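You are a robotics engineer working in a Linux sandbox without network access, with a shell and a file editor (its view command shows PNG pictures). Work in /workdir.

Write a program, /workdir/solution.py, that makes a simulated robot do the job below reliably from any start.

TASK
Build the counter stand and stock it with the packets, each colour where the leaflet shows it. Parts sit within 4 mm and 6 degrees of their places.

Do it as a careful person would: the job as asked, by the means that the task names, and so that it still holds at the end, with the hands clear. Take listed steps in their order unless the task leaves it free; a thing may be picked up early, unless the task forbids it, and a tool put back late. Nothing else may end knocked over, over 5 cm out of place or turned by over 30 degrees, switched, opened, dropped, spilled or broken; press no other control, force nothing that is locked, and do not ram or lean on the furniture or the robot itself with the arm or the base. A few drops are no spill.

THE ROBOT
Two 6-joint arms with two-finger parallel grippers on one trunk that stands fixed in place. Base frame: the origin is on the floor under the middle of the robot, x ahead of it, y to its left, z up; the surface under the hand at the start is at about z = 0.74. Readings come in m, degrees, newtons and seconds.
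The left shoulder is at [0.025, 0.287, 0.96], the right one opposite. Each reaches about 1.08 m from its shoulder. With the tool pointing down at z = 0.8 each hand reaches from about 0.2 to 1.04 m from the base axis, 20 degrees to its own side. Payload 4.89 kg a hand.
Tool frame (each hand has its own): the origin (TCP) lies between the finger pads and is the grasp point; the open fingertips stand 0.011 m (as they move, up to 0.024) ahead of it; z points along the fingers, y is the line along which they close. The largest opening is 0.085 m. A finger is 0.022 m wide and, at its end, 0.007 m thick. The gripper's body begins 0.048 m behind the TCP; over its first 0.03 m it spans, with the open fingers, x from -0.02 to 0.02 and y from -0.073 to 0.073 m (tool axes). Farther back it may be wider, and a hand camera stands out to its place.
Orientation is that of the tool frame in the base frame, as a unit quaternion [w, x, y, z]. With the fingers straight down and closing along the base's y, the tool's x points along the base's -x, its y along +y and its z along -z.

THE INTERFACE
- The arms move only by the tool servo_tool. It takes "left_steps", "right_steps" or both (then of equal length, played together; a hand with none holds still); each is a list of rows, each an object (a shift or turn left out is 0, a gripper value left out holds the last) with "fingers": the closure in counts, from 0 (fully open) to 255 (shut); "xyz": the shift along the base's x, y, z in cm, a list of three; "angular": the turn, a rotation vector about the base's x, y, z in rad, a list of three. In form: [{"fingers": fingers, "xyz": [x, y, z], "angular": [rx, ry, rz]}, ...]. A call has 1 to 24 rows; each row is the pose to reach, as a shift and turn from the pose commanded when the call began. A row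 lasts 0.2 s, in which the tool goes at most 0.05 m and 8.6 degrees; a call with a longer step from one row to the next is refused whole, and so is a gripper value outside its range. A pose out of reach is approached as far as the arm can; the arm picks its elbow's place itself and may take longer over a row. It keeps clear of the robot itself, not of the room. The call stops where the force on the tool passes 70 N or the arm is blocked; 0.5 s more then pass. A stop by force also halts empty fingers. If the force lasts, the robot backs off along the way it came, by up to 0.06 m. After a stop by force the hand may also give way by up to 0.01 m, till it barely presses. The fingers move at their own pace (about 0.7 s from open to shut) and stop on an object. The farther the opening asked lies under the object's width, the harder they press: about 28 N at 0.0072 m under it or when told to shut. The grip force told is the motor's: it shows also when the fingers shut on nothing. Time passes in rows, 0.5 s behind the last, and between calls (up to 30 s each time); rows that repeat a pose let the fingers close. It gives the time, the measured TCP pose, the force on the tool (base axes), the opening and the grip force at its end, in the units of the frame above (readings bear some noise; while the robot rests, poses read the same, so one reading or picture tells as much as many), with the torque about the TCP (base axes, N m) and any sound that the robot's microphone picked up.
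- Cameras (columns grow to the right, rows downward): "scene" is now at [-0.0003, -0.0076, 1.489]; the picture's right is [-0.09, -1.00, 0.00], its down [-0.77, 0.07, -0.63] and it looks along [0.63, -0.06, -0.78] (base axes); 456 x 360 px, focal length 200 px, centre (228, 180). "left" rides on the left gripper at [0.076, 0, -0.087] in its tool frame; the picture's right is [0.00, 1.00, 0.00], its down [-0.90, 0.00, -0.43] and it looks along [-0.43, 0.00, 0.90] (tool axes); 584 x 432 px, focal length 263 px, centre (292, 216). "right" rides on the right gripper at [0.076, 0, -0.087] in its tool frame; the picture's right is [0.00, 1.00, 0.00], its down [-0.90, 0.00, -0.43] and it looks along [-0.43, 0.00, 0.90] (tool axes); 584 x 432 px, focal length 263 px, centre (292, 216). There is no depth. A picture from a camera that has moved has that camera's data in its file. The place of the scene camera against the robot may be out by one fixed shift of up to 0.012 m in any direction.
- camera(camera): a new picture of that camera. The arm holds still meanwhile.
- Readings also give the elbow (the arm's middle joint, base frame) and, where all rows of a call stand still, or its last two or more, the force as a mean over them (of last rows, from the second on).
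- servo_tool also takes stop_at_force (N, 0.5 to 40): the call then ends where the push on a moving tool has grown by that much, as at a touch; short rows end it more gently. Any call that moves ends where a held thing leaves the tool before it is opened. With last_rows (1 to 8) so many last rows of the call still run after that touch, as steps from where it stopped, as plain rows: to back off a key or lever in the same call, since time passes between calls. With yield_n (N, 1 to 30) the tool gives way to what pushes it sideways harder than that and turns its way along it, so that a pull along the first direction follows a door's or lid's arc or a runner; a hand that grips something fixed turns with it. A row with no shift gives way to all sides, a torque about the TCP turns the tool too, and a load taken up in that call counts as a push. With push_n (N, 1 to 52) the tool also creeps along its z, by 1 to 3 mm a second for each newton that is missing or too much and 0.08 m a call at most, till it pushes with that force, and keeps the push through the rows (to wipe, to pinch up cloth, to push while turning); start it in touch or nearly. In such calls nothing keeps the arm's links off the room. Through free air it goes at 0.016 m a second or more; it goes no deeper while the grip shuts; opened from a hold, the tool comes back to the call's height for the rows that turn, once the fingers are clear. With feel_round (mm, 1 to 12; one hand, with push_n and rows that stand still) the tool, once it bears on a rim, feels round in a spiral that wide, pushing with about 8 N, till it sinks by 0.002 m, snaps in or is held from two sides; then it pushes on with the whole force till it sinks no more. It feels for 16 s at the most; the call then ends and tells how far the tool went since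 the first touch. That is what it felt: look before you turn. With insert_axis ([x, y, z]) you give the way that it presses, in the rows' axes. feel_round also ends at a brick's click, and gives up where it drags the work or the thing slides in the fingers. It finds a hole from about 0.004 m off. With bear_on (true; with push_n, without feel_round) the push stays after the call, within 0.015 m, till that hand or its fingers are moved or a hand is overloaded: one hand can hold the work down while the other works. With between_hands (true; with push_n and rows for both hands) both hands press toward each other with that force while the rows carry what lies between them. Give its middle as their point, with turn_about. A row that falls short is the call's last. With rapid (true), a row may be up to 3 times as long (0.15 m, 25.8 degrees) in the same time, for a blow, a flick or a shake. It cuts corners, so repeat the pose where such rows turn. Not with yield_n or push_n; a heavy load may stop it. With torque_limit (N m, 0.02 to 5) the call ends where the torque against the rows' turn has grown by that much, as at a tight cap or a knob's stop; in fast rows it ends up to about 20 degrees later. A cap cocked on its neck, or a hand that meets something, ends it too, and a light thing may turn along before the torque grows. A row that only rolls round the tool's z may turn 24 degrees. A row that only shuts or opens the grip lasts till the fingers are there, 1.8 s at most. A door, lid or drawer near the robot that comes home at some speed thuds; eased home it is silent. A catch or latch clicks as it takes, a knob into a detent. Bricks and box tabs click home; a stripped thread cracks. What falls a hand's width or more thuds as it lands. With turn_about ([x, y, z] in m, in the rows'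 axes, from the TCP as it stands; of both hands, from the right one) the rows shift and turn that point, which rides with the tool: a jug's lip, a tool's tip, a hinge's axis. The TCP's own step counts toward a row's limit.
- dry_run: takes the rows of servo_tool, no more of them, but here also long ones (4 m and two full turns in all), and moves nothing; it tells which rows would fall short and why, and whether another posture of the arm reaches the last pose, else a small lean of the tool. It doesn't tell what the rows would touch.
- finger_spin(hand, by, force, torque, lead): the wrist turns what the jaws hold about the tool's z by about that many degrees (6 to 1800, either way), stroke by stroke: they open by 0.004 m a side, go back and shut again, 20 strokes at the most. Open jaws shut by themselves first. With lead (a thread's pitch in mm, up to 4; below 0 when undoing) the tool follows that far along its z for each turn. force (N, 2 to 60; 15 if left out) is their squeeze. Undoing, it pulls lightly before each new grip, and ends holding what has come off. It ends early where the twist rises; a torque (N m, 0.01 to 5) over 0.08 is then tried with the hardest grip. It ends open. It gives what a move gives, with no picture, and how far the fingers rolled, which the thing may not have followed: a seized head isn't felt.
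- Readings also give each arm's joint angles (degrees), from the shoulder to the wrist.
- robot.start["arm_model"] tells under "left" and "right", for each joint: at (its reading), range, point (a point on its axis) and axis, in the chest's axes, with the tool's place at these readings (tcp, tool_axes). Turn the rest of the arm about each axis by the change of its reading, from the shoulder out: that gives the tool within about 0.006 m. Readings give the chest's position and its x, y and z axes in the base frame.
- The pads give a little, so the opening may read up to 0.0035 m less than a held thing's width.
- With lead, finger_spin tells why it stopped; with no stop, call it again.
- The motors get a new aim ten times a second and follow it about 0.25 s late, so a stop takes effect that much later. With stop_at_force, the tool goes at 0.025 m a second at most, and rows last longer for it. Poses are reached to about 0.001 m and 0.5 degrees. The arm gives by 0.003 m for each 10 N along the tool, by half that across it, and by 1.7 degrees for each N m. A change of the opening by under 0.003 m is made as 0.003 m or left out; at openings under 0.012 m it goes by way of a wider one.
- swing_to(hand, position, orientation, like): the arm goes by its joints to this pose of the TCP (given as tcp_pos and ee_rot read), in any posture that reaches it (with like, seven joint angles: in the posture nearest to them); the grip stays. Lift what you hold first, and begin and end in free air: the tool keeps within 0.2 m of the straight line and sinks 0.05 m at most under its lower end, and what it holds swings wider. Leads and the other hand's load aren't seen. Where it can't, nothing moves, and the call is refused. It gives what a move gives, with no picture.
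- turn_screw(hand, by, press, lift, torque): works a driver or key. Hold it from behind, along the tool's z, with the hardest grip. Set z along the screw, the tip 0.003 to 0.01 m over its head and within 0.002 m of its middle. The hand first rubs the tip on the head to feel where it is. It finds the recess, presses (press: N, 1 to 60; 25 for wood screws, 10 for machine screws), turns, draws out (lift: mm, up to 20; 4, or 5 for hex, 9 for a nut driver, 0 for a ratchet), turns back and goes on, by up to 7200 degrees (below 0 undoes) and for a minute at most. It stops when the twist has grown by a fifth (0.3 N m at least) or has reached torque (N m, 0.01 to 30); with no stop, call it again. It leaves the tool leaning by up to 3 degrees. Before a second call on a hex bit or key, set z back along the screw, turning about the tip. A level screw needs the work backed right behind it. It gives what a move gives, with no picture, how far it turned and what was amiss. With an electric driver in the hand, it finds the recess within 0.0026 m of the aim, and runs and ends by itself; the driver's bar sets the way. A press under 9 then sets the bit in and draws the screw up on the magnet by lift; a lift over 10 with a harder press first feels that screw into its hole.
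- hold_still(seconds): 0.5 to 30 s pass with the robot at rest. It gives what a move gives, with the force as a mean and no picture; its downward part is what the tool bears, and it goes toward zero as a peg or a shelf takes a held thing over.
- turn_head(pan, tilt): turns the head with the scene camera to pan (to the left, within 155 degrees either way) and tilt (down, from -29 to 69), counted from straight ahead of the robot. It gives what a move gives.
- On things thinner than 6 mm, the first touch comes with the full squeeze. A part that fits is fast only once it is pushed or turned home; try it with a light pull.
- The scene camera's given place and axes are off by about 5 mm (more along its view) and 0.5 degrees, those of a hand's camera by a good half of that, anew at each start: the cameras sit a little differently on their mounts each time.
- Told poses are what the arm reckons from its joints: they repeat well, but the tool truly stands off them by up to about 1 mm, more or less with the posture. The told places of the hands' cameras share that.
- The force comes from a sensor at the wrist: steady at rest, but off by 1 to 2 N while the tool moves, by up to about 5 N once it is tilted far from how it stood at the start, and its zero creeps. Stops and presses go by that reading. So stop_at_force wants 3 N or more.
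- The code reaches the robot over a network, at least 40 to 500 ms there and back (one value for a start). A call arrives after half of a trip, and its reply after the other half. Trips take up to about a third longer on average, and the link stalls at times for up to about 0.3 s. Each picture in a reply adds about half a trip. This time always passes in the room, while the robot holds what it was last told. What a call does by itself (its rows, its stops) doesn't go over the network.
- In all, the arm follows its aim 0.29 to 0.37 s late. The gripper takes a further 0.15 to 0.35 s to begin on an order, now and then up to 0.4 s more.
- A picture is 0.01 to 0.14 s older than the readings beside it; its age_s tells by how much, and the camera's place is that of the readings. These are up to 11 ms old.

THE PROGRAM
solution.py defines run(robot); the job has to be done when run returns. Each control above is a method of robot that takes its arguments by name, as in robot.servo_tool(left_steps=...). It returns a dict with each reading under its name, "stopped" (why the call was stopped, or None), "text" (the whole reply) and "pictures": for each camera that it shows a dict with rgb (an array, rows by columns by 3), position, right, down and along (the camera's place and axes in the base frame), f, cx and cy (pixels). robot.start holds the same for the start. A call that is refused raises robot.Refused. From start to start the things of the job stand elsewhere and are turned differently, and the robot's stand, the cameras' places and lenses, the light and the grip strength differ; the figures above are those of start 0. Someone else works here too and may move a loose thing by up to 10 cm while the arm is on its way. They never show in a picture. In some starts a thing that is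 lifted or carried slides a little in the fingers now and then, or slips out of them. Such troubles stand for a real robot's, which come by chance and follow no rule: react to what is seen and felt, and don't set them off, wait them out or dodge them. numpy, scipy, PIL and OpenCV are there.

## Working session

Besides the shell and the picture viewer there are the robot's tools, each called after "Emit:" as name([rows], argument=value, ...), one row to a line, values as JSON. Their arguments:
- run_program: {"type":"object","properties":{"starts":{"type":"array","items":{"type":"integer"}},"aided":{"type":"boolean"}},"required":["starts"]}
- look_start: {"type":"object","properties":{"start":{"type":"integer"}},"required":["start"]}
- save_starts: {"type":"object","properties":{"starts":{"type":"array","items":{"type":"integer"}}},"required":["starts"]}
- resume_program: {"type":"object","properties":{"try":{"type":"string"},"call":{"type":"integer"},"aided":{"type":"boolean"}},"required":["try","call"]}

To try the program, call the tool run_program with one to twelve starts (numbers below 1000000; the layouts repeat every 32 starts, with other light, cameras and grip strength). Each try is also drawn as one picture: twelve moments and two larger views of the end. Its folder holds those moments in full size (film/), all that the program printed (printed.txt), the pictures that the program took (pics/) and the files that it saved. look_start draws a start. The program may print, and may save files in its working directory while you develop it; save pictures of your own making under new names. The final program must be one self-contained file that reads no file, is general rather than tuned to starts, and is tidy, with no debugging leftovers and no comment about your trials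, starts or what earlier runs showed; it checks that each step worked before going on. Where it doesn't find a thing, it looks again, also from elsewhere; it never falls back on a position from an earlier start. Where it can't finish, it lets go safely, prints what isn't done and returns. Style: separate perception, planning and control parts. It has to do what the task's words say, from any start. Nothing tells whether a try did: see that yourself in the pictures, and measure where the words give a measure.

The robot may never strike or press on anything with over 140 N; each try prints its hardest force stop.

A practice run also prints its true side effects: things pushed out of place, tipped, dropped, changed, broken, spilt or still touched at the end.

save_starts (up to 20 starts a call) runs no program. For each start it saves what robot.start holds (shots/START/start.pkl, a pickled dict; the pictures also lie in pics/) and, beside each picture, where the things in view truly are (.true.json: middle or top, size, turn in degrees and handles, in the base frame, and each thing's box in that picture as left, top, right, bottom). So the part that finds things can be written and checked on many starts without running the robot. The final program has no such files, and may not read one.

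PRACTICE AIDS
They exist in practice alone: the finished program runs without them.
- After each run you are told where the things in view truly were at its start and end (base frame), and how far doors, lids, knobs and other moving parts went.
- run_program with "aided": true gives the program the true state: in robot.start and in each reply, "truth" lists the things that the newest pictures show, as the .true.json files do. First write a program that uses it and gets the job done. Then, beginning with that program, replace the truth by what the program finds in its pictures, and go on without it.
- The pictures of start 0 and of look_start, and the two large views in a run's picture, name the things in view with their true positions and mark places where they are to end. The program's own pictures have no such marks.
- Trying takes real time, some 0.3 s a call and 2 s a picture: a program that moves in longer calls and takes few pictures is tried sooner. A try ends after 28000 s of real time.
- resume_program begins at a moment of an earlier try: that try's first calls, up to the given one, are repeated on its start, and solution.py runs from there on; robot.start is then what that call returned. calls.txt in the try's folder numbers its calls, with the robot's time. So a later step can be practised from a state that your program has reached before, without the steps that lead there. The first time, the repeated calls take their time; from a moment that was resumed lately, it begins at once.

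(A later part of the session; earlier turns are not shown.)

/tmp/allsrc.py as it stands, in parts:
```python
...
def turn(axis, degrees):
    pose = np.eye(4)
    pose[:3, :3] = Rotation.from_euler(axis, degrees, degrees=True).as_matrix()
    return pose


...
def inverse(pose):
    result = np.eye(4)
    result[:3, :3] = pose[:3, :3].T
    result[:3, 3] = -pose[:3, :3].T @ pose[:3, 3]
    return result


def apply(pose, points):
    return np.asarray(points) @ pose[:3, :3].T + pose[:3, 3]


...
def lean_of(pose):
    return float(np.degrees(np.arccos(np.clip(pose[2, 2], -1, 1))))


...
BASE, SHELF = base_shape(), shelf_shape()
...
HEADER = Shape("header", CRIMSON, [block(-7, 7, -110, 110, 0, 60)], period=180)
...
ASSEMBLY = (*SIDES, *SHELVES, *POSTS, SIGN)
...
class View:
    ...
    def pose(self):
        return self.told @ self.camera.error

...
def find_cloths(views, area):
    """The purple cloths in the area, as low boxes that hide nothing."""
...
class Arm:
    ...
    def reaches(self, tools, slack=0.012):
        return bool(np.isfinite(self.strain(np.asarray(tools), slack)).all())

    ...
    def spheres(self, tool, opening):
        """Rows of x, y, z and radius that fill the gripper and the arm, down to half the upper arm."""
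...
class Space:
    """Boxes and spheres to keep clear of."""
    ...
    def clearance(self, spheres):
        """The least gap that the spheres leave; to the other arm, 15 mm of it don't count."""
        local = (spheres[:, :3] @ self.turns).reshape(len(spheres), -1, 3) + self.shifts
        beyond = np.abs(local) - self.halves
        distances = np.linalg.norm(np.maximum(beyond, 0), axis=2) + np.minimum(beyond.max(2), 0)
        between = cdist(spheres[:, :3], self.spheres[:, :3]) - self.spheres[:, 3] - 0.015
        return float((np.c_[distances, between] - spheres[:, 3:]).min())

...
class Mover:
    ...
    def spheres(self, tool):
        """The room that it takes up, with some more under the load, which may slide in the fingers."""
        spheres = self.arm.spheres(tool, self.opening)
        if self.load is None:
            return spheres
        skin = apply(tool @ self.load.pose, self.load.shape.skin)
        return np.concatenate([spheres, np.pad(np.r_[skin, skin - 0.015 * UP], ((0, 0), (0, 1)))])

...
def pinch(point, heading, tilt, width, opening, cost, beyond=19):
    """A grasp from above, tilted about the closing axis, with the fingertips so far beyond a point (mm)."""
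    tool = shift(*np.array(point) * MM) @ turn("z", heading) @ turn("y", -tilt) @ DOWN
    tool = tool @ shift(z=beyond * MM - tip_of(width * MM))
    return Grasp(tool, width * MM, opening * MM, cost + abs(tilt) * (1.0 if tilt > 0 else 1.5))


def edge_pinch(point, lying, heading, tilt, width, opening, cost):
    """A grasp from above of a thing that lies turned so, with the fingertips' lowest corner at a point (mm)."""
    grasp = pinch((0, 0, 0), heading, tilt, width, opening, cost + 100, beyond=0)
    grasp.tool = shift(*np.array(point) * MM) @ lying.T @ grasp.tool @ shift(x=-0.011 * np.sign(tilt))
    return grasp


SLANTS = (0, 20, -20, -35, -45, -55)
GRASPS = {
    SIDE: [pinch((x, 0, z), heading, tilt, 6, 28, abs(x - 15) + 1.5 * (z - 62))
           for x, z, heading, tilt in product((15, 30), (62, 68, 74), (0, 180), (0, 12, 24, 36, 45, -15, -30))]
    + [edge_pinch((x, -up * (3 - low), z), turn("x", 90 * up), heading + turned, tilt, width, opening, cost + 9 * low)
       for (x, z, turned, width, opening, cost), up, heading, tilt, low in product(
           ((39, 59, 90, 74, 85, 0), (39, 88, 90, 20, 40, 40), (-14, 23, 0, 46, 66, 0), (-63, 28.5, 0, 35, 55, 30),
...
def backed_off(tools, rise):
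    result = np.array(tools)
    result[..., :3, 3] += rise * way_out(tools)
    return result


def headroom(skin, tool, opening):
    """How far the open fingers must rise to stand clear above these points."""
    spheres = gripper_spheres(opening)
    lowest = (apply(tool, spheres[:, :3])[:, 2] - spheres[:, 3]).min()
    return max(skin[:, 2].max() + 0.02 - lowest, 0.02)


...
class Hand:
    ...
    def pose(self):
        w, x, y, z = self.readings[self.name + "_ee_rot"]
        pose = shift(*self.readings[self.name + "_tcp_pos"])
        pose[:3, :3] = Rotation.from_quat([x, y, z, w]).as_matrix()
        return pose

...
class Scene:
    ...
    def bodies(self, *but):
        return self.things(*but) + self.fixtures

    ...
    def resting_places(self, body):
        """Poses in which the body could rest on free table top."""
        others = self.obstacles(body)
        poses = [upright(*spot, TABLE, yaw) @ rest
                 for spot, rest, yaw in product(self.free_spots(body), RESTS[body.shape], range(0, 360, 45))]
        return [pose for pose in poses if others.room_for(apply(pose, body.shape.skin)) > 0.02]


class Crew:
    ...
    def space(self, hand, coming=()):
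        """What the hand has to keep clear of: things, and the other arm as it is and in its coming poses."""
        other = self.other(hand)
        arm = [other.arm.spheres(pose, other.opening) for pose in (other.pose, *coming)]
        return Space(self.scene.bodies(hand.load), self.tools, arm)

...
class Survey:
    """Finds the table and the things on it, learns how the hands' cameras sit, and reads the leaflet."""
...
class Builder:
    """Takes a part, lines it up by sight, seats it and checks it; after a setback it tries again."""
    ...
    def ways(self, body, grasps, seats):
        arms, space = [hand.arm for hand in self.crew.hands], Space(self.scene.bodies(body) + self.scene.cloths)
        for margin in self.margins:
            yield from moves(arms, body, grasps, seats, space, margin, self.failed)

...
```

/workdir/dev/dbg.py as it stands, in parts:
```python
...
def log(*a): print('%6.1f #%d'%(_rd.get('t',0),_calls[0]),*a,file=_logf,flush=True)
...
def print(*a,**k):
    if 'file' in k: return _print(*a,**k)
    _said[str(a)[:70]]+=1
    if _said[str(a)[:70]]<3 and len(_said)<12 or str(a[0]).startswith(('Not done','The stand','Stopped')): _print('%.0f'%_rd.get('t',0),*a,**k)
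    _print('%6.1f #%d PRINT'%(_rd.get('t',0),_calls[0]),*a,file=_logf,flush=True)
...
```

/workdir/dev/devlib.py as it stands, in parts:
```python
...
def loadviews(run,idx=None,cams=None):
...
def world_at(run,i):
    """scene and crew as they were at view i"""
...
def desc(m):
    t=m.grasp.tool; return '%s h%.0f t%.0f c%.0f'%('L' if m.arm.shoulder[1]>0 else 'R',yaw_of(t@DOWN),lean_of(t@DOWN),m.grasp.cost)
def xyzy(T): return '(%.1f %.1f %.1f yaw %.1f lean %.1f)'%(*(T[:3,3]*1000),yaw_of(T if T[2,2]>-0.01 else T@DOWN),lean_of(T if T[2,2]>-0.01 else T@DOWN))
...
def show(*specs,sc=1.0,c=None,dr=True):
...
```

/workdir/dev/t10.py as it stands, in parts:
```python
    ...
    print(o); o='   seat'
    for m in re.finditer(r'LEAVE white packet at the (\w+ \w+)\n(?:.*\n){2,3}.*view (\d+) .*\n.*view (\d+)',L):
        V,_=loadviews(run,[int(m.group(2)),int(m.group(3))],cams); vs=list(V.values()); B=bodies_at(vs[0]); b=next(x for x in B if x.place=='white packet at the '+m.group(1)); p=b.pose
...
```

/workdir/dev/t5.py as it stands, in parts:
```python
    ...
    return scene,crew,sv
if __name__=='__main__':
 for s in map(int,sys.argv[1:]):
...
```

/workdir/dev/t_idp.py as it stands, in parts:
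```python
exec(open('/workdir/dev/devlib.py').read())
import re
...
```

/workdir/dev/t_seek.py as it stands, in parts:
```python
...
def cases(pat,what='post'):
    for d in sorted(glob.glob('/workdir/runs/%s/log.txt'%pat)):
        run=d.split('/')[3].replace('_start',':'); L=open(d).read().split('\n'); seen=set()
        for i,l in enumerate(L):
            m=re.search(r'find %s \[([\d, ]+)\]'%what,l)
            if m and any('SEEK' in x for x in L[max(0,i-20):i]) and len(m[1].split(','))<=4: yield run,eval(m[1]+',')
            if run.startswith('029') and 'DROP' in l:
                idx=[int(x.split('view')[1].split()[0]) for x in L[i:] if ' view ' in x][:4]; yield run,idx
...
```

```bash
cd /workdir; tail -n 400 runs/036_start435/log.txt | grep -v "view [0-9]\| side  \| shelf  \| post  \| base  " | cut -c1-170 | tail -40; grep -c . runs/036_start435/log.txt; grep PRINT runs/036_start435/log.txt
```

```text
2363.9 #993    wide [341, 342, 343] 0.0s header  (815.3 -253.7 760.2 yaw -2.7 lean 69.8) by [-1.03  1.75  2.5  -0.3   0.46 -0.95] seen 261 m 0.91
2363.9 #993    fit [341, 342, 343] 0.0s
2363.9 #993        header  (871.9 -253.5 780.8 yaw 177.1 lean 69.9) by [ 0.22 -0.12 -0.25  0.05 -0.05  0.18] seen 261 m 0.90
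2363.9 #993    fit [341, 342, 343] 0.0s
2363.9 #993        header  (815.3 -253.6 760.2 yaw -2.7 lean 69.8) by [-0.    0.02  0.03 -0.01  0.01 -0.02] seen 261 m 0.90
2363.9 #993 RELAY header header
2363.9 #993 DRAG 
2371.0 #994   R 4 f 255  (843.4 -253.8 836.3 yaw 0.1 lean 0.3) d [-0.1  -0.18 -0.08] F [ 2.  -1.4  2.1] w 0.0 g 16.1
2371.0 #995    fit [344] 0.0s
2371.0 #995        header  (813.7 -253.4 759.6 yaw -2.7 lean 69.9) by [ 0.02  0.27 -1.73  0.06  0.03 -0.  ] seen 81 m 1.00
2372.8 #996   R 2 f None  (842.5 -253.8 835.5 yaw 0.1 lean 0.3) d [ 0.59 -0.4  -0.24] F [ 1.9 -0.8  1.8] w 0.0 g 15.9
2374.7 #997   R 5 f None  (841.4 -253.3 811.4 yaw -0.3 lean 0.5) d [-0.51  0.09  0.47] F [ 1.8 -0.9  2.3] w 0.0 g 16.1
2378.2 #998   R 13 f None {'stop_at_force': 3} (842.5 -253.2 805.5 yaw -0.3 lean 0.4) d [0.59 0.19 1.07] F [ 1.5 -0.5  4.6] M [0.05, 0.23, 0.01] w 0.0 g 16.4
2379.7 #999   R 12 f None {'stop_at_force': 3} (842.4 -253.1 805.5 yaw -0.3 lean 0.5) d [ 0.49  0.29 10.37] F [ 1.6 -0.9  3. ] M [0.11, 0.21, 0.02] w 0.0 g 16.6 stopped i
2385.3 #1000   R 23 f None {'push_n': 4} (815.2 -225.6 798.0 yaw -0.3 lean 0.5) d [-0.52 -0.51 -8.13] F [ 1.7 -1.5  2.3] M [0.24, 0.2, 0.01] w 0.0 g 16.1
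2387.2 #1001   R 5 f None  (815.1 -225.5 826.7 yaw -0.3 lean 0.5) d [-0.1   0.1  -0.11] F [ 1.6 -0.6  1.5] w 0.0 g 16.3
2387.2 #1001   !! fetch Setback('no grip brings the header to its place')
2387.2 #1001   !! fill Setback('no grip brings the header to its place')
2387.2 #1001 PRINT header: no grip brings the header to its place
2387.2 #1001 RECOVER
2387.2 #1001 PARK left
2388.5 #1002   L 2 f None  (440.0 559.9 1039.8 yaw -0.1 lean 0.3) d [ 0.  -0.1 -0.2] F [ 0.1  1.1 -0.5] w 84.8 g 0.0
2388.5 #1002 WITHDRAW right
2388.5 #1002 REVIEW
2388.5 #1002 CHECK_STAND
2388.5 #1002 PARK right
2392.6 #1003   R 16 f None  (440.2 -444.4 1039.9 yaw 0.2 lean 0.3) d [ 0.2  0.6 -0.1] F [ 2.2 -0.7  1.2] w 0.0 g 16.5
2397.2 #1004   L 18 f 0  (602.5 4.2 981.5 yaw -45.1 lean 27.8) d [-0.14 -0.68 -0.04] F [-0.3  1.4  0.1] w 84.8 g 0.0
2400.5 #1006   L 10 f 0  (671.7 -68.4 1010.6 yaw 0.0 lean 2.0) d [-0.14  0.33 -0.02] F [-0.2  0.7  0. ] w 84.8 g 0.0
2400.5 #1007 PARK left
2406.1 #1008   L 20 f None  (440.3 560.5 1039.9 yaw -0.2 lean 0.1) d [ 0.3  0.5 -0.1] F [ 0.1  0.3 -0.7] w 84.8 g 0.0
2409.2 #1009   R 11 f 0  (602.8 -141.7 981.7 yaw 45.1 lean 28.2) d [0.16 0.65 0.16] F [ 0.3 -2.   1.5] w 85.3 g 0.1
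2412.5 #1011   R 10 f 0  (671.5 -69.0 1010.3 yaw 0.0 lean 1.9) d [-0.34 -0.27 -0.32] F [ 2.1 -1.7  1.6] w 85.3 g 0.0
2412.5 #1012    fit [345, 346, 347, 348] 0.5s
2412.5 #1012    STAND right side 249/0.94 [1.2, 0.0, 0.6, 0.4, -0.7, 0.2]; left side 280/0.92 [0.2, 0.8, 0.1, 1.4, -0.4, 0.3]; lower shelf 2177/0.96 [-0.5, 1.0, 0.3, 0.0,
2412.5 #1012 PARK left
2414.8 #1013   L 2 f None  (440.1 560.2 1040.1 yaw -0.2 lean 0.3) d [0.1 0.2 0.1] F [ 0.1  0.2 -0.2] w 84.8 g 0.0
2414.8 #1013 PARK right
2418.5 #1014   R 14 f None  (439.9 -445.2 1040.2 yaw 0.2 lean 0.2) d [-0.1 -0.2  0.2] F [ 1.5 -0.5  1.7] w 85.3 g 0.1
2418.5 #1014 PRINT Not done: header, packets
1940
 448.9 #211 PRINT header: the header slipped out of the right hand
 684.4 #306 PRINT header: no grip brings the header to its place
 889.0 #391 PRINT header: no grip brings the header to its place
1123.9 #485 PRINT header: no grip brings the header to its place
1364.5 #582 PRINT header: no grip brings the header to its place
1580.9 #667 PRINT header: no grip brings the header to its place
1836.6 #775 PRINT header: no grip brings the header to its place
2115.0 #888 PRINT header: no grip brings the header to its place
2387.2 #1001 PRINT header: no grip brings the header to its place
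2418.5 #1014 PRINT Not done: header, packets
```

```bash
cd /workdir/dev; cat p5_kin.py; python3 -c "
exec(open('devlib.py').read())
show(('036:426',[76,78,86,88,111,151,166,174,175]),sc=0.9,c=3,dr=False)
"
```

```text
# =====================================================================================
# Planning, first part: what the arms reach.
# =====================================================================================

@dataclass
class Posture:
    """How much farther the arm could stretch, the wrist's angles, its joints from the elbow out, and their axis."""
    slack: np.ndarray
    roll: np.ndarray
    bend: np.ndarray
    joints: tuple
    across: np.ndarray


class Arm:
    """The elbow-up posture of one arm, in closed form, for a tool pose or a whole array of them."""

    def __init__(self, model, chest):
        points, axes = np.array(model["point"]), np.array(model["axis"])
        across = axes[1]
        self.shoulder = np.array(chest) + points[0]
        self.offset = (points[6] - points[0]) @ across
        self.upper, self.fore = (np.linalg.norm(np.cross(points[j] - points[i], across))
                                 for i, j in ((1, 3), (3, 4)))
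        self.wrist = abs((points[6] - points[5]) @ axes[5])
        self.hand = abs((np.array(model["tcp"]) - points[5]) @ axes[6])

    def posture(self, tools):
        closing, along = tools[..., :3, 1], tools[..., :3, 2]
        centre = tools[..., :3, 3] - self.hand * along
        x, y = np.moveaxis((centre - self.shoulder)[..., :2], -1, 0)
        heading = np.arctan2(y, x) - np.arcsin(self.offset / np.maximum(np.hypot(x, y), abs(self.offset)))
        across = np.stack([-np.sin(heading), np.cos(heading), 0 * heading], -1)
        knuckle = centre - self.wrist * unit(np.cross(along, across))
        forearm_end = knuckle - self.offset * across
        span = forearm_end - self.shoulder
        length = np.linalg.norm(span, axis=-1, keepdims=True)
        part = np.clip((length ** 2 + self.upper ** 2 - self.fore ** 2) / (2 * length), 0, self.upper)
        elbow = (self.shoulder + part * unit(span)
                 + np.sqrt(self.upper ** 2 - part ** 2) * unit(np.cross(span, across)))
        roll = np.degrees(np.arctan2(dot(np.cross(across, closing), along), dot(across, closing)))
        return Posture(self.upper + self.fore - length[..., 0], roll, np.degrees(np.arcsin(dot(along, across))),
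                       (elbow, forearm_end, knuckle, centre), across)

    def strain(self, tools, slack=0.012):
        """How awkward the poses are; infinite where they are out of reach."""
        posture = self.posture(tools)
        roll, out = np.abs(posture.roll), np.linalg.norm((posture.joints[3] - self.shoulder)[..., :2], axis=-1)
        crossing = -np.sign(self.shoulder[1]) * tools[..., 1, 3]
        reached = (posture.slack > slack) & (posture.slack < 0.645) & (out > 0.26)
        excess = np.maximum([0.07 - posture.slack, posture.slack - 0.58, crossing - 0.25, (roll - 100) / 1500], 0)
        return np.where(reached & (roll < 168) & (np.abs(posture.bend) < 62), 600 * excess.sum(0), np.inf)

    def reaches(self, tools, slack=0.012):
        return bool(np.isfinite(self.strain(np.asarray(tools), slack)).all())

    def line(self, start, end, shares):
        """Poses along a straight way, turning the way round that the wrist allows."""
        spin = Rotation.from_matrix(end[:3, :3] @ start[:3, :3].T).as_rotvec()

        def along(steps):
            poses = twist(np.outer(steps, np.r_[0, 0, 0, spin])) @ start
            poses[:, :3, 3] = start[:3, 3] + np.outer(steps, end[:3, 3] - start[:3, 3])
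            return poses

        if np.linalg.norm(spin) > 0.2 and np.abs(np.diff(self.posture(along(np.linspace(0, 1, 9))).roll)).max() > 180:
            spin = spin - 2 * np.pi * unit(spin)
        return along(shares(np.linalg.norm(end[:3, 3] - start[:3, 3]), np.degrees(np.linalg.norm(spin))))

    def spheres(self, tool, opening):
        """Rows of x, y, z and radius that fill the gripper and the arm, down to half the upper arm."""
        posture = self.posture(tool)
        (elbow, end, knuckle, centre), inward = posture.joints, self.offset * posture.across
        links = [(*(elbow + share * (end - elbow)), 0.052) for share in (0.2, 0.4, 0.6, 0.8)]
        links += [(*point, 0.06) for point in (end, (end + knuckle) / 2, knuckle, (knuckle + centre) / 2, centre)]
        links += [(*(elbow + share * inward), 0.07) for share in (0, 0.65, 1.3)]
        links += [(*(elbow + inward + share * (self.shoulder - elbow)), 0.06) for share in (0.2, 0.4)]
        gripper = gripper_spheres(opening)
        return np.concatenate([np.c_[apply(tool, gripper[:, :3]), gripper[:, 3]], links])
```

View /workdir/dev/a.png

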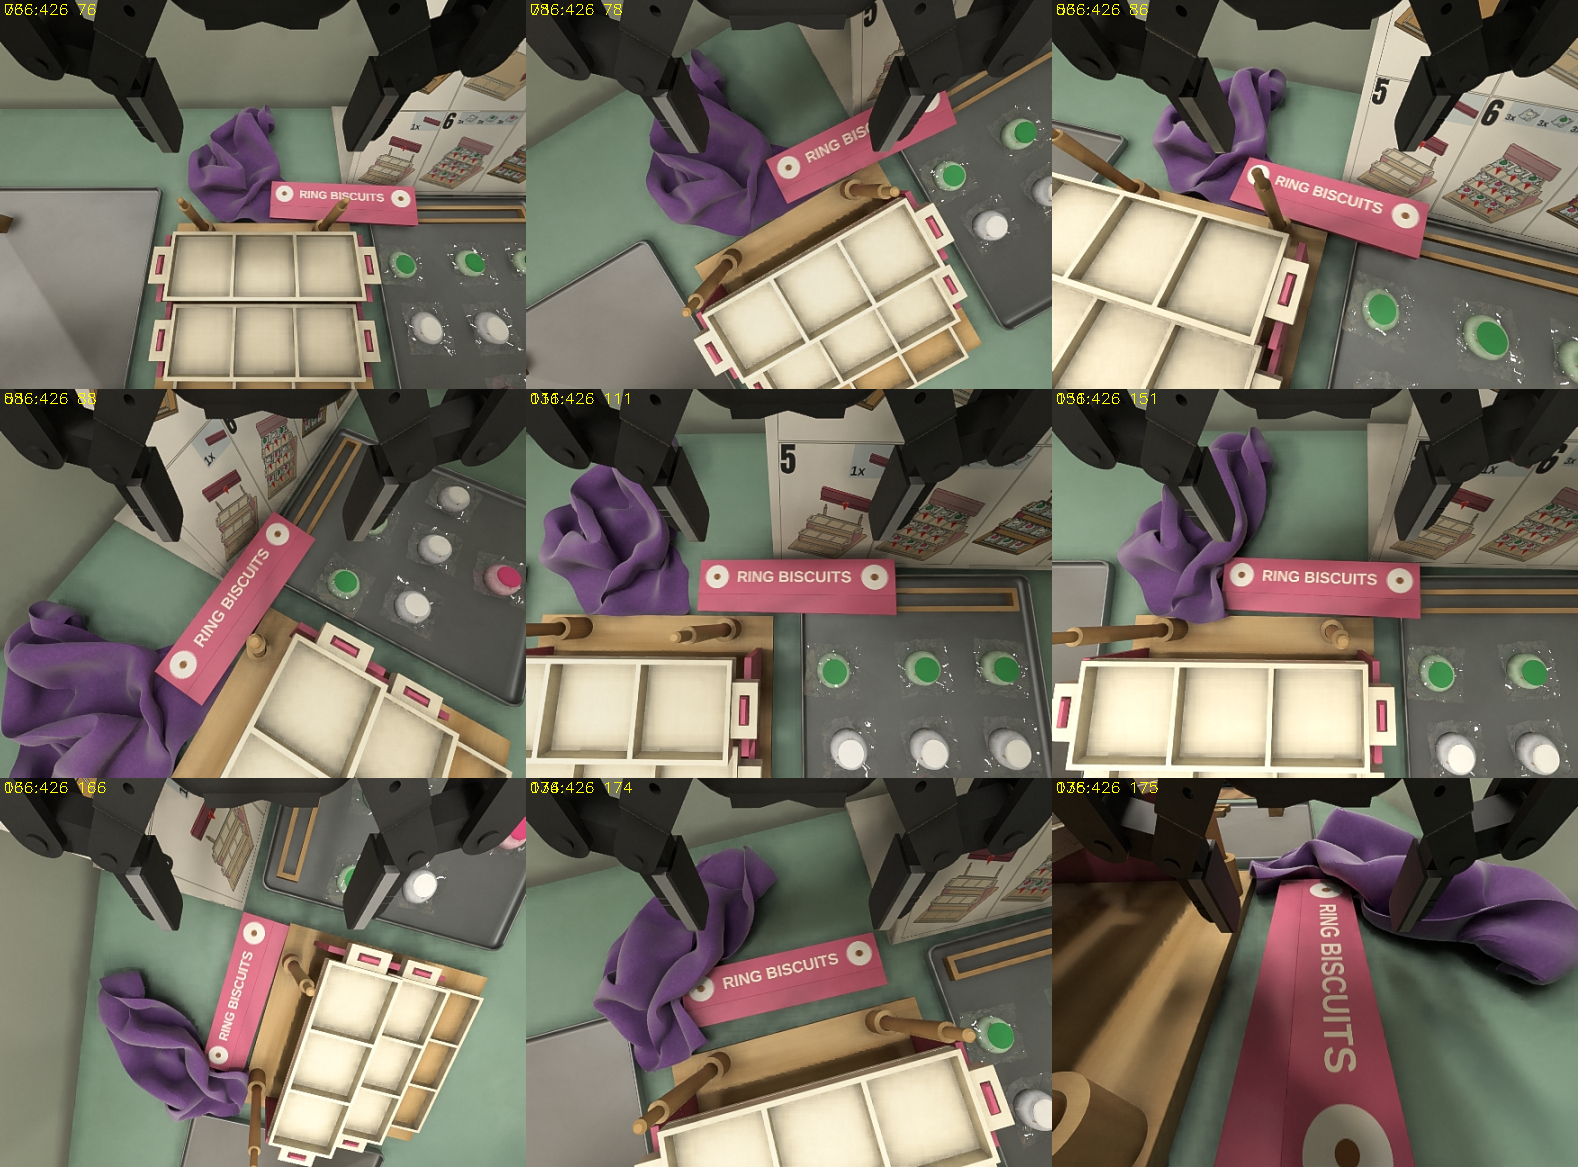

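```bash
cd /workdir/dev; cat > t_hg.py <<'EOF'
exec(open('/workdir/dev/devlib.py').read())
import re
def states(pattern,name='header'):
    for f in sorted(glob.glob('/workdir/runs/%s/log.txt'%pattern)):
        run=os.path.basename(os.path.dirname(f)).replace('_start',':'); L=open(f).read().split('\n'); arm=False
        for l in L:
            if 'RELAY '+name in l: arm=True
            m=re.search(r' view (\d+) ',l)
            if m and arm: arm=False; yield run,int(m.group(1))
def setup(run,i,shape):
    scene,crew,v=world_at(run,i); V0,_=loadviews(run,list(range(11))); scene.cloths=find_cloths(list(V0.values()),scene.area)
    body=next((b for b in scene.loose if b.shape is shape and (lean_of(b.pose)>10 or shape is SHELF)),None)
    b=Builder(crew,Survey(crew)); b.places=ASSEMBLY
    return scene,crew,b,body
if __name__=='__main__':
    OLD=GRASPS[HEADER]
    NEW=[pinch((0, y, 43), heading, tilt, 14, 36, 0.7 * abs(y))
             for y, heading, tilt in product((0, -30, 30, -55, 55,-85,85), (90, -90), (0, 15, 30, 42, -15, -30, -42))]+[
        edge_pinch(((low-7) * up, y, 30), turn("y", -90 * up), heading, tilt, 60, opening, abs(y)+9*low+4*(80-opening))
       for y, up, heading, tilt,low,opening in product((0, -30, 30,-60,60,-90,90), (1, -1), (90, -90), SLANTS,(1.5,6),(80,70))]
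    seen={}
    for run,i in states(sys.argv[1]):
        seen[run]=seen.get(run,0)+1
        if seen[run]>int(sys.argv[2]): continue
        scene,crew,b,body=setup(run,i,HEADER)
        if body is None or body.holder: continue
        R=scene.resting_places(body); out=[]
        for G in (OLD,NEW):
            t0=time.time(); m=next(b.ways(body,G,R),None)
            out.append('%s %.1fs'%(m and (desc(m)+' at '+str(np.round(m.grasp.tool[:3,3]*1000))+' o%.0f'%(m.grasp.opening*1000)),time.time()-t0))
        print(run,i,np.round(apply(inverse(scene.base.pose),body.centre)*1000),xyzy(body.pose),' | '.join(out),flush=True)
EOF
python3 t_hg.py '0[23]*' 12
```

```text
025:106 141 [ 116. -312.   24.] (751.5 -374.4 761.1 yaw -177.1 lean 82.8) R h110 t90 c120 at [-15.   4.  30.] o80 0.1s | R h110 t90 c134 at [-15.   4.  30.] o80 0.2s
025:106 192 [-173.  169.   15.] (440.2 132.4 755.1 yaw -102.6 lean 88.6) R h110 t90 c120 at [-15.   4.  30.] o80 0.1s | R h110 t90 c134 at [-15.   4.  30.] o80 0.2s
025:107 203 [ 129. -304.   21.] (812.3 -519.9 769.2 yaw 179.2 lean 75.5) None 0.2s | R h110 t90 c204 at [-20.  34.  30.] o80 0.3s
025:107 207 [ 129. -304.   21.] (812.5 -520.0 769.3 yaw 179.1 lean 75.5) None 0.2s | R h110 t90 c204 at [-20.  34.  30.] o80 0.3s
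025:107 211 [ 129. -304.   21.] (812.4 -519.8 769.6 yaw 179.2 lean 75.3) None 0.2s | R h110 t90 c204 at [-20.  34.  30.] o80 0.3s
025:107 215 [ 129. -304.   21.] (812.5 -519.8 769.4 yaw 179.1 lean 75.6) None 0.2s | R h110 t90 c204 at [-20.  34.  30.] o80 0.3s
025:107 223 [ 129. -305.   21.] (812.3 -519.9 769.2 yaw 179.0 lean 75.2) None 0.2s | R h110 t90 c204 at [-20.  34.  30.] o80 0.3s
025:107 227 [ 129. -305.   21.] (812.4 -520.0 769.3 yaw 179.1 lean 75.5) None 0.2s | R h110 t90 c204 at [-20.  34.  30.] o80 0.3s
025:107 231 [ 129. -304.   21.] (812.5 -519.8 769.5 yaw 179.0 lean 75.5) None 0.2s | R h110 t90 c204 at [-20.  34.  30.] o80 0.3s
025:107 235 [ 129. -305.   21.] (812.3 -519.9 769.6 yaw 179.1 lean 75.0) None 0.2s | R h110 t90 c204 at [-15.  34.  30.] o70 1.2s
025:107 239 [ 129. -305.   22.] (812.3 -520.2 770.3 yaw 178.9 lean 74.5) None 0.2s | R h110 t90 c204 at [-20.  34.  30.] o80 0.3s
025:107 243 [ 129. -305.   22.] (812.4 -520.1 770.3 yaw 179.0 lean 74.5) R h110 t90 c150 at [-15.  34.  30.] o80 0.1s | R h110 t90 c204 at [-20.  34.  30.] o80 0.3s
025:107 247 [ 129. -305.   22.] (812.2 -520.1 771.2 yaw 179.1 lean 74.0) None 0.2s | R h110 t90 c204 at [-20.  34.  30.] o80 0.3s
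025:107 251 [ 129. -305.   23.] (812.0 -520.4 771.3 yaw 179.0 lean 74.0) R h110 t90 c150 at [-15.  34.  30.] o80 0.1s | R h110 t90 c204 at [-20.  34.  30.] o80 0.3s
032:412 117 [ 165. -113.   20.] (949.7 -330.3 766.1 yaw -7.4 lean 80.3) None 0.2s | R h70 t90 c264 at [ 20. -86.  30.] o80 0.5s
032:412 121 [ 166. -118.   24.] (950.1 -335.9 767.5 yaw -10.2 lean 84.8) None 0.2s | R h90 t90 c244 at [ 17. -90.  30.] o80 0.4s
032:412 138 [ 167. -114.   25.] (951.2 -331.8 767.9 yaw 170.4 lean 86.7) None 0.2s | R h-110 t90 c264 at [-15.  86.  30.] o70 0.5s
032:412 142 [ 163. -135.   22.] (947.9 -352.5 763.5 yaw 169.3 lean 89.0) None 0.2s | R h-110 t90 c264 at [-15.  86.  30.] o70 0.4s
032:412 146 [ 161. -154.   23.] (945.5 -373.2 764.7 yaw 178.8 lean 90.5) None 0.2s | R h-110 t90 c224 at [-15.  86.  30.] o80 0.3s
032:412 150 [ 158. -166.   24.] (941.9 -386.9 765.7 yaw 173.0 lean 90.3) R h-110 t90 c150 at [-15.  26.  30.] o80 0.1s | R h-110 t90 c194 at [-15.  56.  30.] o80 0.3s
036:423 89 [169.  -4.  16.] (794.2 -69.9 754.5 yaw -175.8 lean 86.2) None 0.2s | None 2.2s
036:423 92 [169.  -4.  16.] (794.2 -70.0 754.6 yaw -175.8 lean 86.2) None 0.2s | None 2.1s
036:423 96 [189.  -6.   7.] (813.6 -70.6 747.0 yaw 176.8 lean 90.0) None 0.2s | R h70 t90 c234 at [15. 64. 30.] o70 0.4s
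036:426 89 [ 165. -122.   23.] (740.0 -185.2 760.2 yaw 171.1 lean 84.6) None 0.3s | R h-70 t90 c264 at [15. 86. 30.] o70 0.7s
036:426 93 [ 167. -106.   14.] (742.1 -169.6 754.1 yaw 171.3 lean 88.4) None 0.3s | None 2.2s
036:426 104 [ 162. -112.   20.] (736.4 -176.2 760.9 yaw -7.5 lean 90.1) None 0.2s | None 2.2s
036:426 108 [ 160. -134.   24.] (735.3 -198.0 765.2 yaw -8.3 lean 90.3) None 0.2s | R h110 t90 c304 at [-20. -86.  30.] o70 0.9s
036:426 112 [ 165. -157.   18.] (740.0 -222.2 758.4 yaw -8.1 lean 90.1) None 0.2s | None 2.0s
036:426 116 [ 161. -157.   18.] (735.4 -221.8 757.9 yaw -8.7 lean 89.1) None 0.2s | R h110 t90 c304 at [-20. -86.  30.] o70 1.9s
036:426 120 [ 161. -139.   16.] (736.4 -203.2 756.5 yaw -8.2 lean 89.8) None 0.2s | None 2.1s
036:426 124 [ 161. -123.   22.] (736.2 -187.4 762.7 yaw -5.9 lean 90.3) None 0.2s | None 2.1s
036:426 128 [163. -96.  20.] (737.8 -160.5 761.1 yaw -6.7 lean 90.4) None 0.3s | None 2.2s
036:426 132 [ 162. -114.   23.] (736.6 -178.0 763.8 yaw -6.9 lean 90.2) None 0.2s | None 2.1s
036:426 140 [166. -87.  18.] (737.8 -153.2 759.1 yaw 1.6 lean 89.4) None 0.3s | None 2.2s
036:426 144 [ 165. -104.   22.] (737.3 -170.4 762.4 yaw -6.6 lean 90.0) None 0.2s | None 2.2s
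036:429 91 [ 127. -290.   20.] (808.1 -414.5 767.4 yaw 178.9 lean 77.8) R h-110 t90 c150 at [-15. -34.  30.] o80 0.1s | R h-70 t90 c204 at [-15. -56.  30.] o80 0.2s
036:435 89 [ 179. -187.   40.] (815.4 -261.5 759.4 yaw -0.6 lean 48.1) None 0.2s | R h110 t90 c214 at [-20.   4.  30.] o70 0.3s
036:435 93 [ 182. -185.   30.] (818.4 -259.9 750.1 yaw -2.0 lean 49.2) None 0.2s | None 1.8s
036:435 97 [ 184. -184.   30.] (819.7 -258.9 751.3 yaw -2.3 lean 51.7) None 0.2s | None 1.9s
036:435 101 [ 183. -182.   29.] (817.7 -257.5 752.4 yaw -2.3 lean 55.7) None 0.2s | None 1.9s
036:435 105 [ 183. -181.   31.] (816.2 -256.4 756.2 yaw -2.3 lean 59.6) None 0.2s | None 1.9s
036:435 109 [ 184. -181.   31.] (816.5 -256.4 758.2 yaw -2.0 lean 64.4) None 0.2s | None 1.9s
036:435 113 [ 185. -181.   31.] (817.2 -256.4 759.4 yaw -2.2 lean 66.5) None 0.2s | None 1.9s
036:435 124 [ 183. -181.   31.] (814.6 -256.0 759.1 yaw -2.5 lean 67.8) None 0.2s | None 1.9s
036:435 128 [ 185. -180.   31.] (817.0 -255.8 759.8 yaw -2.6 lean 67.5) None 0.2s | None 1.9s
036:435 132 [ 184. -179.   31.] (815.5 -254.5 760.6 yaw -3.3 lean 69.3) None 0.2s | None 1.9s
036:435 147 [ 183. -180.   30.] (814.5 -255.3 759.2 yaw -2.4 lean 68.0) None 0.2s | None 1.9s
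036:435 151 [ 185. -180.   31.] (817.1 -255.4 759.7 yaw -2.3 lean 67.1) None 0.2s | None 1.9s
036:438 102 [133. -31.  77.] (763.4 -114.4 806.4 yaw 155.7 lean 69.1) R h-110 t90 c120 at [-15.  -4.  30.] o80 0.0s | R h-110 t90 c134 at [-15.  -4.  30.] o80 0.1s
036:441 95 [213. -26.  21.] (896.7 -139.5 758.4 yaw -174.2 lean 83.6) R h110 t90 c150 at [-15.  34.  30.] o80 0.1s | R h110 t90 c164 at [-15.  34.  30.] o80 0.2s
```

```bash
cd /workdir/dev; cat > t_hg2.py <<'EOF'
exec(open('/workdir/dev/t_hg.py').read().split("if __name__")[0])
P=list(product((0, -30, 30,-60,60,-80,80,-100,100), (1, -1), (90, -90), (0,20,-20,35,-35,-45,-55),(1.5,6),(80,70)))
NEW=[edge_pinch(((low-7) * up, y, 30), turn("y", -90 * up), heading, tilt, 60, opening, abs(y)+9*low+4*(80-opening)) for y, up, heading, tilt,low,opening in P]
P2=list(product((0, -30, 30, -55, 55,-85,85), (90, -90), (0, 15, 30, 42, -15, -30, -42),(43,50)))
NEW+=[pinch((0, y, z), heading, tilt, 14, 30, 0.7 * abs(y)) for y, heading, tilt,z in P2]; P+=P2
for spec in sys.argv[1:]:
    run,i=spec.rsplit(':',1); scene,crew,b,body=setup(run,int(i),HEADER); obs=scene.bodies(body)+scene.cloths; space=Space(obs); res=[]
    for p,g in zip(P,NEW):
        tool=body.pose@g.tool
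        if tool[2,2]>-.3 or abs(tool[2,1])>.7: continue
        for h in crew.hands:
            rise=headroom(apply(body.pose,HEADER.skin),tool,g.opening)
            if not h.arm.reaches([tool,backed_off(tool,rise),backed_off(tool,.06)]): continue
            S=np.concatenate([h.arm.spheres(backed_off(tool,z),o) for z,o in [(0,g.width)]+[(s*rise,g.opening) for s in (0,.3,.6,1)]])
            res.append((space.clearance(S),p,h.name,S))
    res.sort(key=lambda r:-r[0]); print(spec,xyzy(body.pose),len(res))
    for c,p,n,S in res[:6]: print('  %.1f'%(c*1000),p,n,why(obs,S))
EOF
python3 t_hg2.py 036:426:93 036:426:104 036:426:112 036:435:93 036:435:124 036:423:89; grep -n "def gripper_spheres" -A28 p*.py; grep -n "def play_at_rest" -A14 p*.py;  grep -n "def tip_of" -A8 p*.py
```

```text
036:426:93 (742.1 -169.6 754.1 yaw 171.3 lean 88.4) 744
  -3.2 (100, 1, 90, -20, 6, 70) right [(-3.2, 'leaflet'), (9.8, 'holder'), (15.9, 'tray')]
  -3.2 (100, 1, -90, 20, 6, 70) right [(-3.2, 'leaflet'), (9.8, 'holder'), (15.9, 'tray')]
  -4.2 (100, 1, 90, -35, 6, 70) right [(-4.2, 'leaflet'), (10.2, 'holder'), (16.1, 'tray')]
  -4.2 (100, 1, -90, 35, 6, 70) right [(-4.2, 'leaflet'), (10.2, 'holder'), (16.1, 'tray')]
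  -4.5 (100, 1, 90, 0, 6, 70) right [(-4.5, 'leaflet'), (8.5, 'holder'), (15.3, 'tray')]
  -4.5 (100, 1, -90, 0, 6, 70) right [(-4.5, 'leaflet'), (8.5, 'holder'), (15.3, 'tray')]
036:426:104 (736.4 -176.2 760.9 yaw -7.5 lean 90.1) 732
  -0.1 (-100, -1, 90, 20, 6, 70) right [(-0.1, 'leaflet'), (17.5, 'holder'), (17.6, 'tray')]
  -0.1 (-100, -1, -90, -20, 6, 70) right [(-0.1, 'leaflet'), (17.5, 'holder'), (17.6, 'tray')]
  -1.0 (-100, -1, 90, 0, 6, 70) right [(-1.0, 'leaflet'), (16.2, 'holder'), (16.6, 'tray')]
  -1.0 (-100, -1, -90, 0, 6, 70) right [(-1.0, 'leaflet'), (16.2, 'holder'), (16.6, 'tray')]
  -1.2 (-100, -1, 90, 35, 6, 70) right [(-1.2, 'leaflet'), (17.9, 'holder'), (17.9, 'tray')]
  -1.2 (-100, -1, -90, -35, 6, 70) right [(-1.2, 'leaflet'), (17.9, 'holder'), (17.9, 'tray')]
036:426:112 (740.0 -222.2 758.4 yaw -8.1 lean 90.1) 702
  -5.5 (-100, -1, 90, 20, 6, 70) right [(-5.5, 'leaflet'), (16.1, 'holder'), (22.0, 'tray')]
  -5.5 (-100, -1, -90, -20, 6, 70) right [(-5.5, 'leaflet'), (16.1, 'holder'), (22.0, 'tray')]
  -6.3 (-100, -1, 90, 0, 6, 70) right [(-6.3, 'leaflet'), (14.5, 'holder'), (21.1, 'tray')]
  -6.3 (-100, -1, -90, 0, 6, 70) right [(-6.3, 'leaflet'), (14.5, 'holder'), (21.1, 'tray')]
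  -6.8 (-100, -1, 90, 35, 6, 70) right [(-6.8, 'leaflet'), (16.5, 'holder'), (22.3, 'tray')]
  -6.8 (-100, -1, -90, -35, 6, 70) right [(-6.8, 'leaflet'), (16.5, 'holder'), (22.3, 'tray')]
036:435:93 (818.4 -259.9 750.1 yaw -2.0 lean 49.2) 632
  -3.4 (-100, -1, 90, -20, 6, 70) right [(-3.4, 'holder'), (1.7, 'leaflet'), (3.8, 'green packet')]
  -3.4 (-100, -1, -90, 20, 6, 70) right [(-3.4, 'holder'), (1.7, 'leaflet'), (3.8, 'green packet')]
  -3.4 (-100, -1, 90, 20, 6, 70) right [(-3.4, 'holder'), (1.6, 'leaflet'), (4.2, 'green packet')]
  -3.4 (-100, -1, -90, -20, 6, 70) right [(-3.4, 'holder'), (1.6, 'leaflet'), (4.2, 'green packet')]
  -3.7 (-100, -1, 90, 35, 6, 70) right [(-3.7, 'holder'), (1.9, 'leaflet'), (4.3, 'tray')]
  -3.7 (-100, -1, -90, -35, 6, 70) right [(-3.7, 'holder'), (1.9, 'leaflet'), (4.3, 'tray')]
036:435:124 (814.6 -256.0 759.1 yaw -2.5 lean 67.8) 634
  -8.8 (80, -1, 90, 35, 1.5, 70) right [(-8.8, 'side'), (-8.0, 'leaflet'), (-3.4, 'shelf')]
  -8.8 (80, -1, -90, -35, 1.5, 70) right [(-8.8, 'side'), (-8.7, 'post'), (-8.0, 'leaflet')]
  -9.1 (80, -1, -90, -45, 6, 70) right [(-9.1, 'leaflet'), (-2.1, 'side'), (-0.7, 'post')]
  -10.0 (80, -1, 90, 35, 6, 70) right [(-10.0, 'side'), (-6.3, 'leaflet'), (-2.7, 'post')]
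  -10.0 (80, -1, -90, -35, 6, 70) right [(-10.0, 'side'), (-6.3, 'leaflet'), (-4.7, 'post')]
  -10.2 (-100, -1, 90, -20, 6, 70) right [(-10.2, 'leaflet'), (8.8, 'holder'), (18.1, 'tray')]
036:423:89 (794.2 -69.9 754.5 yaw -175.8 lean 86.2) 700
  -6.4 (-100, 1, -90, -55, 6, 80) left [(-6.4, 'base'), (-4.5, 'cloth'), (-2.7, 'post')]
  -6.4 (-100, 1, -90, -55, 6, 70) left [(-6.4, 'base'), (-4.5, 'cloth'), (-2.5, 'post')]
  -6.4 (-100, 1, -90, -45, 6, 70) left [(-6.4, 'base'), (-4.4, 'cloth'), (-4.2, 'side')]
  -6.9 (-100, 1, -90, -55, 1.5, 70) left [(-6.9, 'cloth'), (-5.9, 'base'), (-2.5, 'post')]
  -7.0 (-100, 1, 90, 35, 6, 70) left [(-7.0, 'base'), (-6.4, 'post'), (-5.8, 'side')]
  -7.0 (-100, 1, -90, -35, 6, 70) left [(-7.0, 'base'), (-6.4, 'post'), (-5.8, 'side')]
p3_fit.py:30:def gripper_spheres(opening):
p3_fit.py-31-    """Rows of x, y, z and radius that fill the gripper and its camera."""
p3_fit.py-32-    half, tip = opening / 2 / MM, tip_of(opening) / MM
p3_fit.py-33-    knuckle, crank = np.array([half + 22, tip - 53]), np.array([56 + 0.12 * half, -63 - 0.52 * half])
p3_fit.py-34-    finger = [(x, half + 3.5, tip - 3.5, 3.5) for x in (-7.8, 0, 7.8)]
p3_fit.py-35-    finger += [(x, half + 6.5, tip - back, 6.5) for x in (-5, 5) for back in (13, 23, 33)]
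p3_fit.py-36-    finger += [(x, *spot) for x in (-5, 5) for spot in ((half + 9, tip - 46, 9), (*knuckle, 12))]
p3_fit.py-37-    finger += [(0, *(knuckle + share * (crank - knuckle)), 17) for share in (0.5, 1)]
p3_fit.py-38-    finger += [(x, half / 2 + 10, tip / 2 - 62, 10) for x in (-10, 10)] + [(0, 12, -68, 20), (0, 22, -90, 24)]
p3_fit.py-39-    body = [(0, 0, z, 41) for z in (-130, -170, -210)]
p3_fit.py-40-    body += [(85, 0, -98, 24), (55, 0, -114, 12), (-43, 0, -96, 22), (-43, 0, -110, 22)]
p3_fit.py-41-    return np.concatenate([finger, np.array(finger) * [1, -1, 1, 1], body]) * MM
p3_fit.py-42-
p3_fit.py-43-
p3_fit.py-44-# =====================================================================================
p3_fit.py-45-# Perception, first part: pictures, and fitting the parts' edges to them.
p3_fit.py-46-# =====================================================================================
p3_fit.py-47-
p3_fit.py-48-MOUNT = shift(0.0763, 0, -0.0866) @ turn("y", -25.49) @ turn("z", 90)
p3_fit.py-49-
p3_fit.py-50-
p3_fit.py-51-class Camera:
p3_fit.py-52-    """A camera, how it truly sits against the place that the robot tells, and its colour cast."""
p3_fit.py-53-
p3_fit.py-54-    def __init__(self, name):
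p3_fit.py-55-        self.name, self.error, self.gain = name, np.eye(4), None
p3_fit.py-56-
p3_fit.py-57-    def balanced(self, image):
p3_fit.py-58-        """The image without the cast, which the first picture of the table top, the greenest wide area, tells."""
p3_fit.py:362:def play_at_rest(body):
p3_fit.py-363-    """The sigmas of a body that has been measured where it lies: it may be a little off sideways."""
p3_fit.py-364-    vertical = np.abs(body.pose[2, :3]) > 0.7
p3_fit.py-365-    return sigmas(*np.where(vertical, 0.1, 2), *np.where(vertical, 1, 0.2) * (body.shape not in PACKETS))
p3_fit.py-366-
p3_fit.py-367-
p3_fit.py-368-def play_in_seat(body):
p3_fit.py-369-    """The sigmas of a body that has just been let go in its place."""
p3_fit.py-370-    if body.shape in PACKETS:
p3_fit.py-371-        return sigmas(3, 3, 3)
p3_fit.py-372-    return sigmas(1, 1, 1.5, 1, 1, 1 if body.shape.period else 0)
p3_fit.py:7:def tip_of(opening):
p3_fit.py-8-    """How far the fingertips stand ahead of the TCP at this opening."""
p3_fit.py-9-    return float(np.interp(opening, [0, 0.02, 0.04, 0.06, 0.085], [0.024, 0.0235, 0.0215, 0.018, 0.011]))
p3_fit.py-10-
p3_fit.py-11-
p3_fit.py-12-def gripper_hulls(opening):
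p3_fit.py-13-    """Corners of convex pieces that cover what a hand's camera sees of its own gripper."""
p3_fit.py-14-    half, tip = opening / 2, tip_of(opening)
p3_fit.py-15-    hulls = [list(product((-0.02, 0.02), (-0.024, 0.024), (-0.07, -0.048)))]
```

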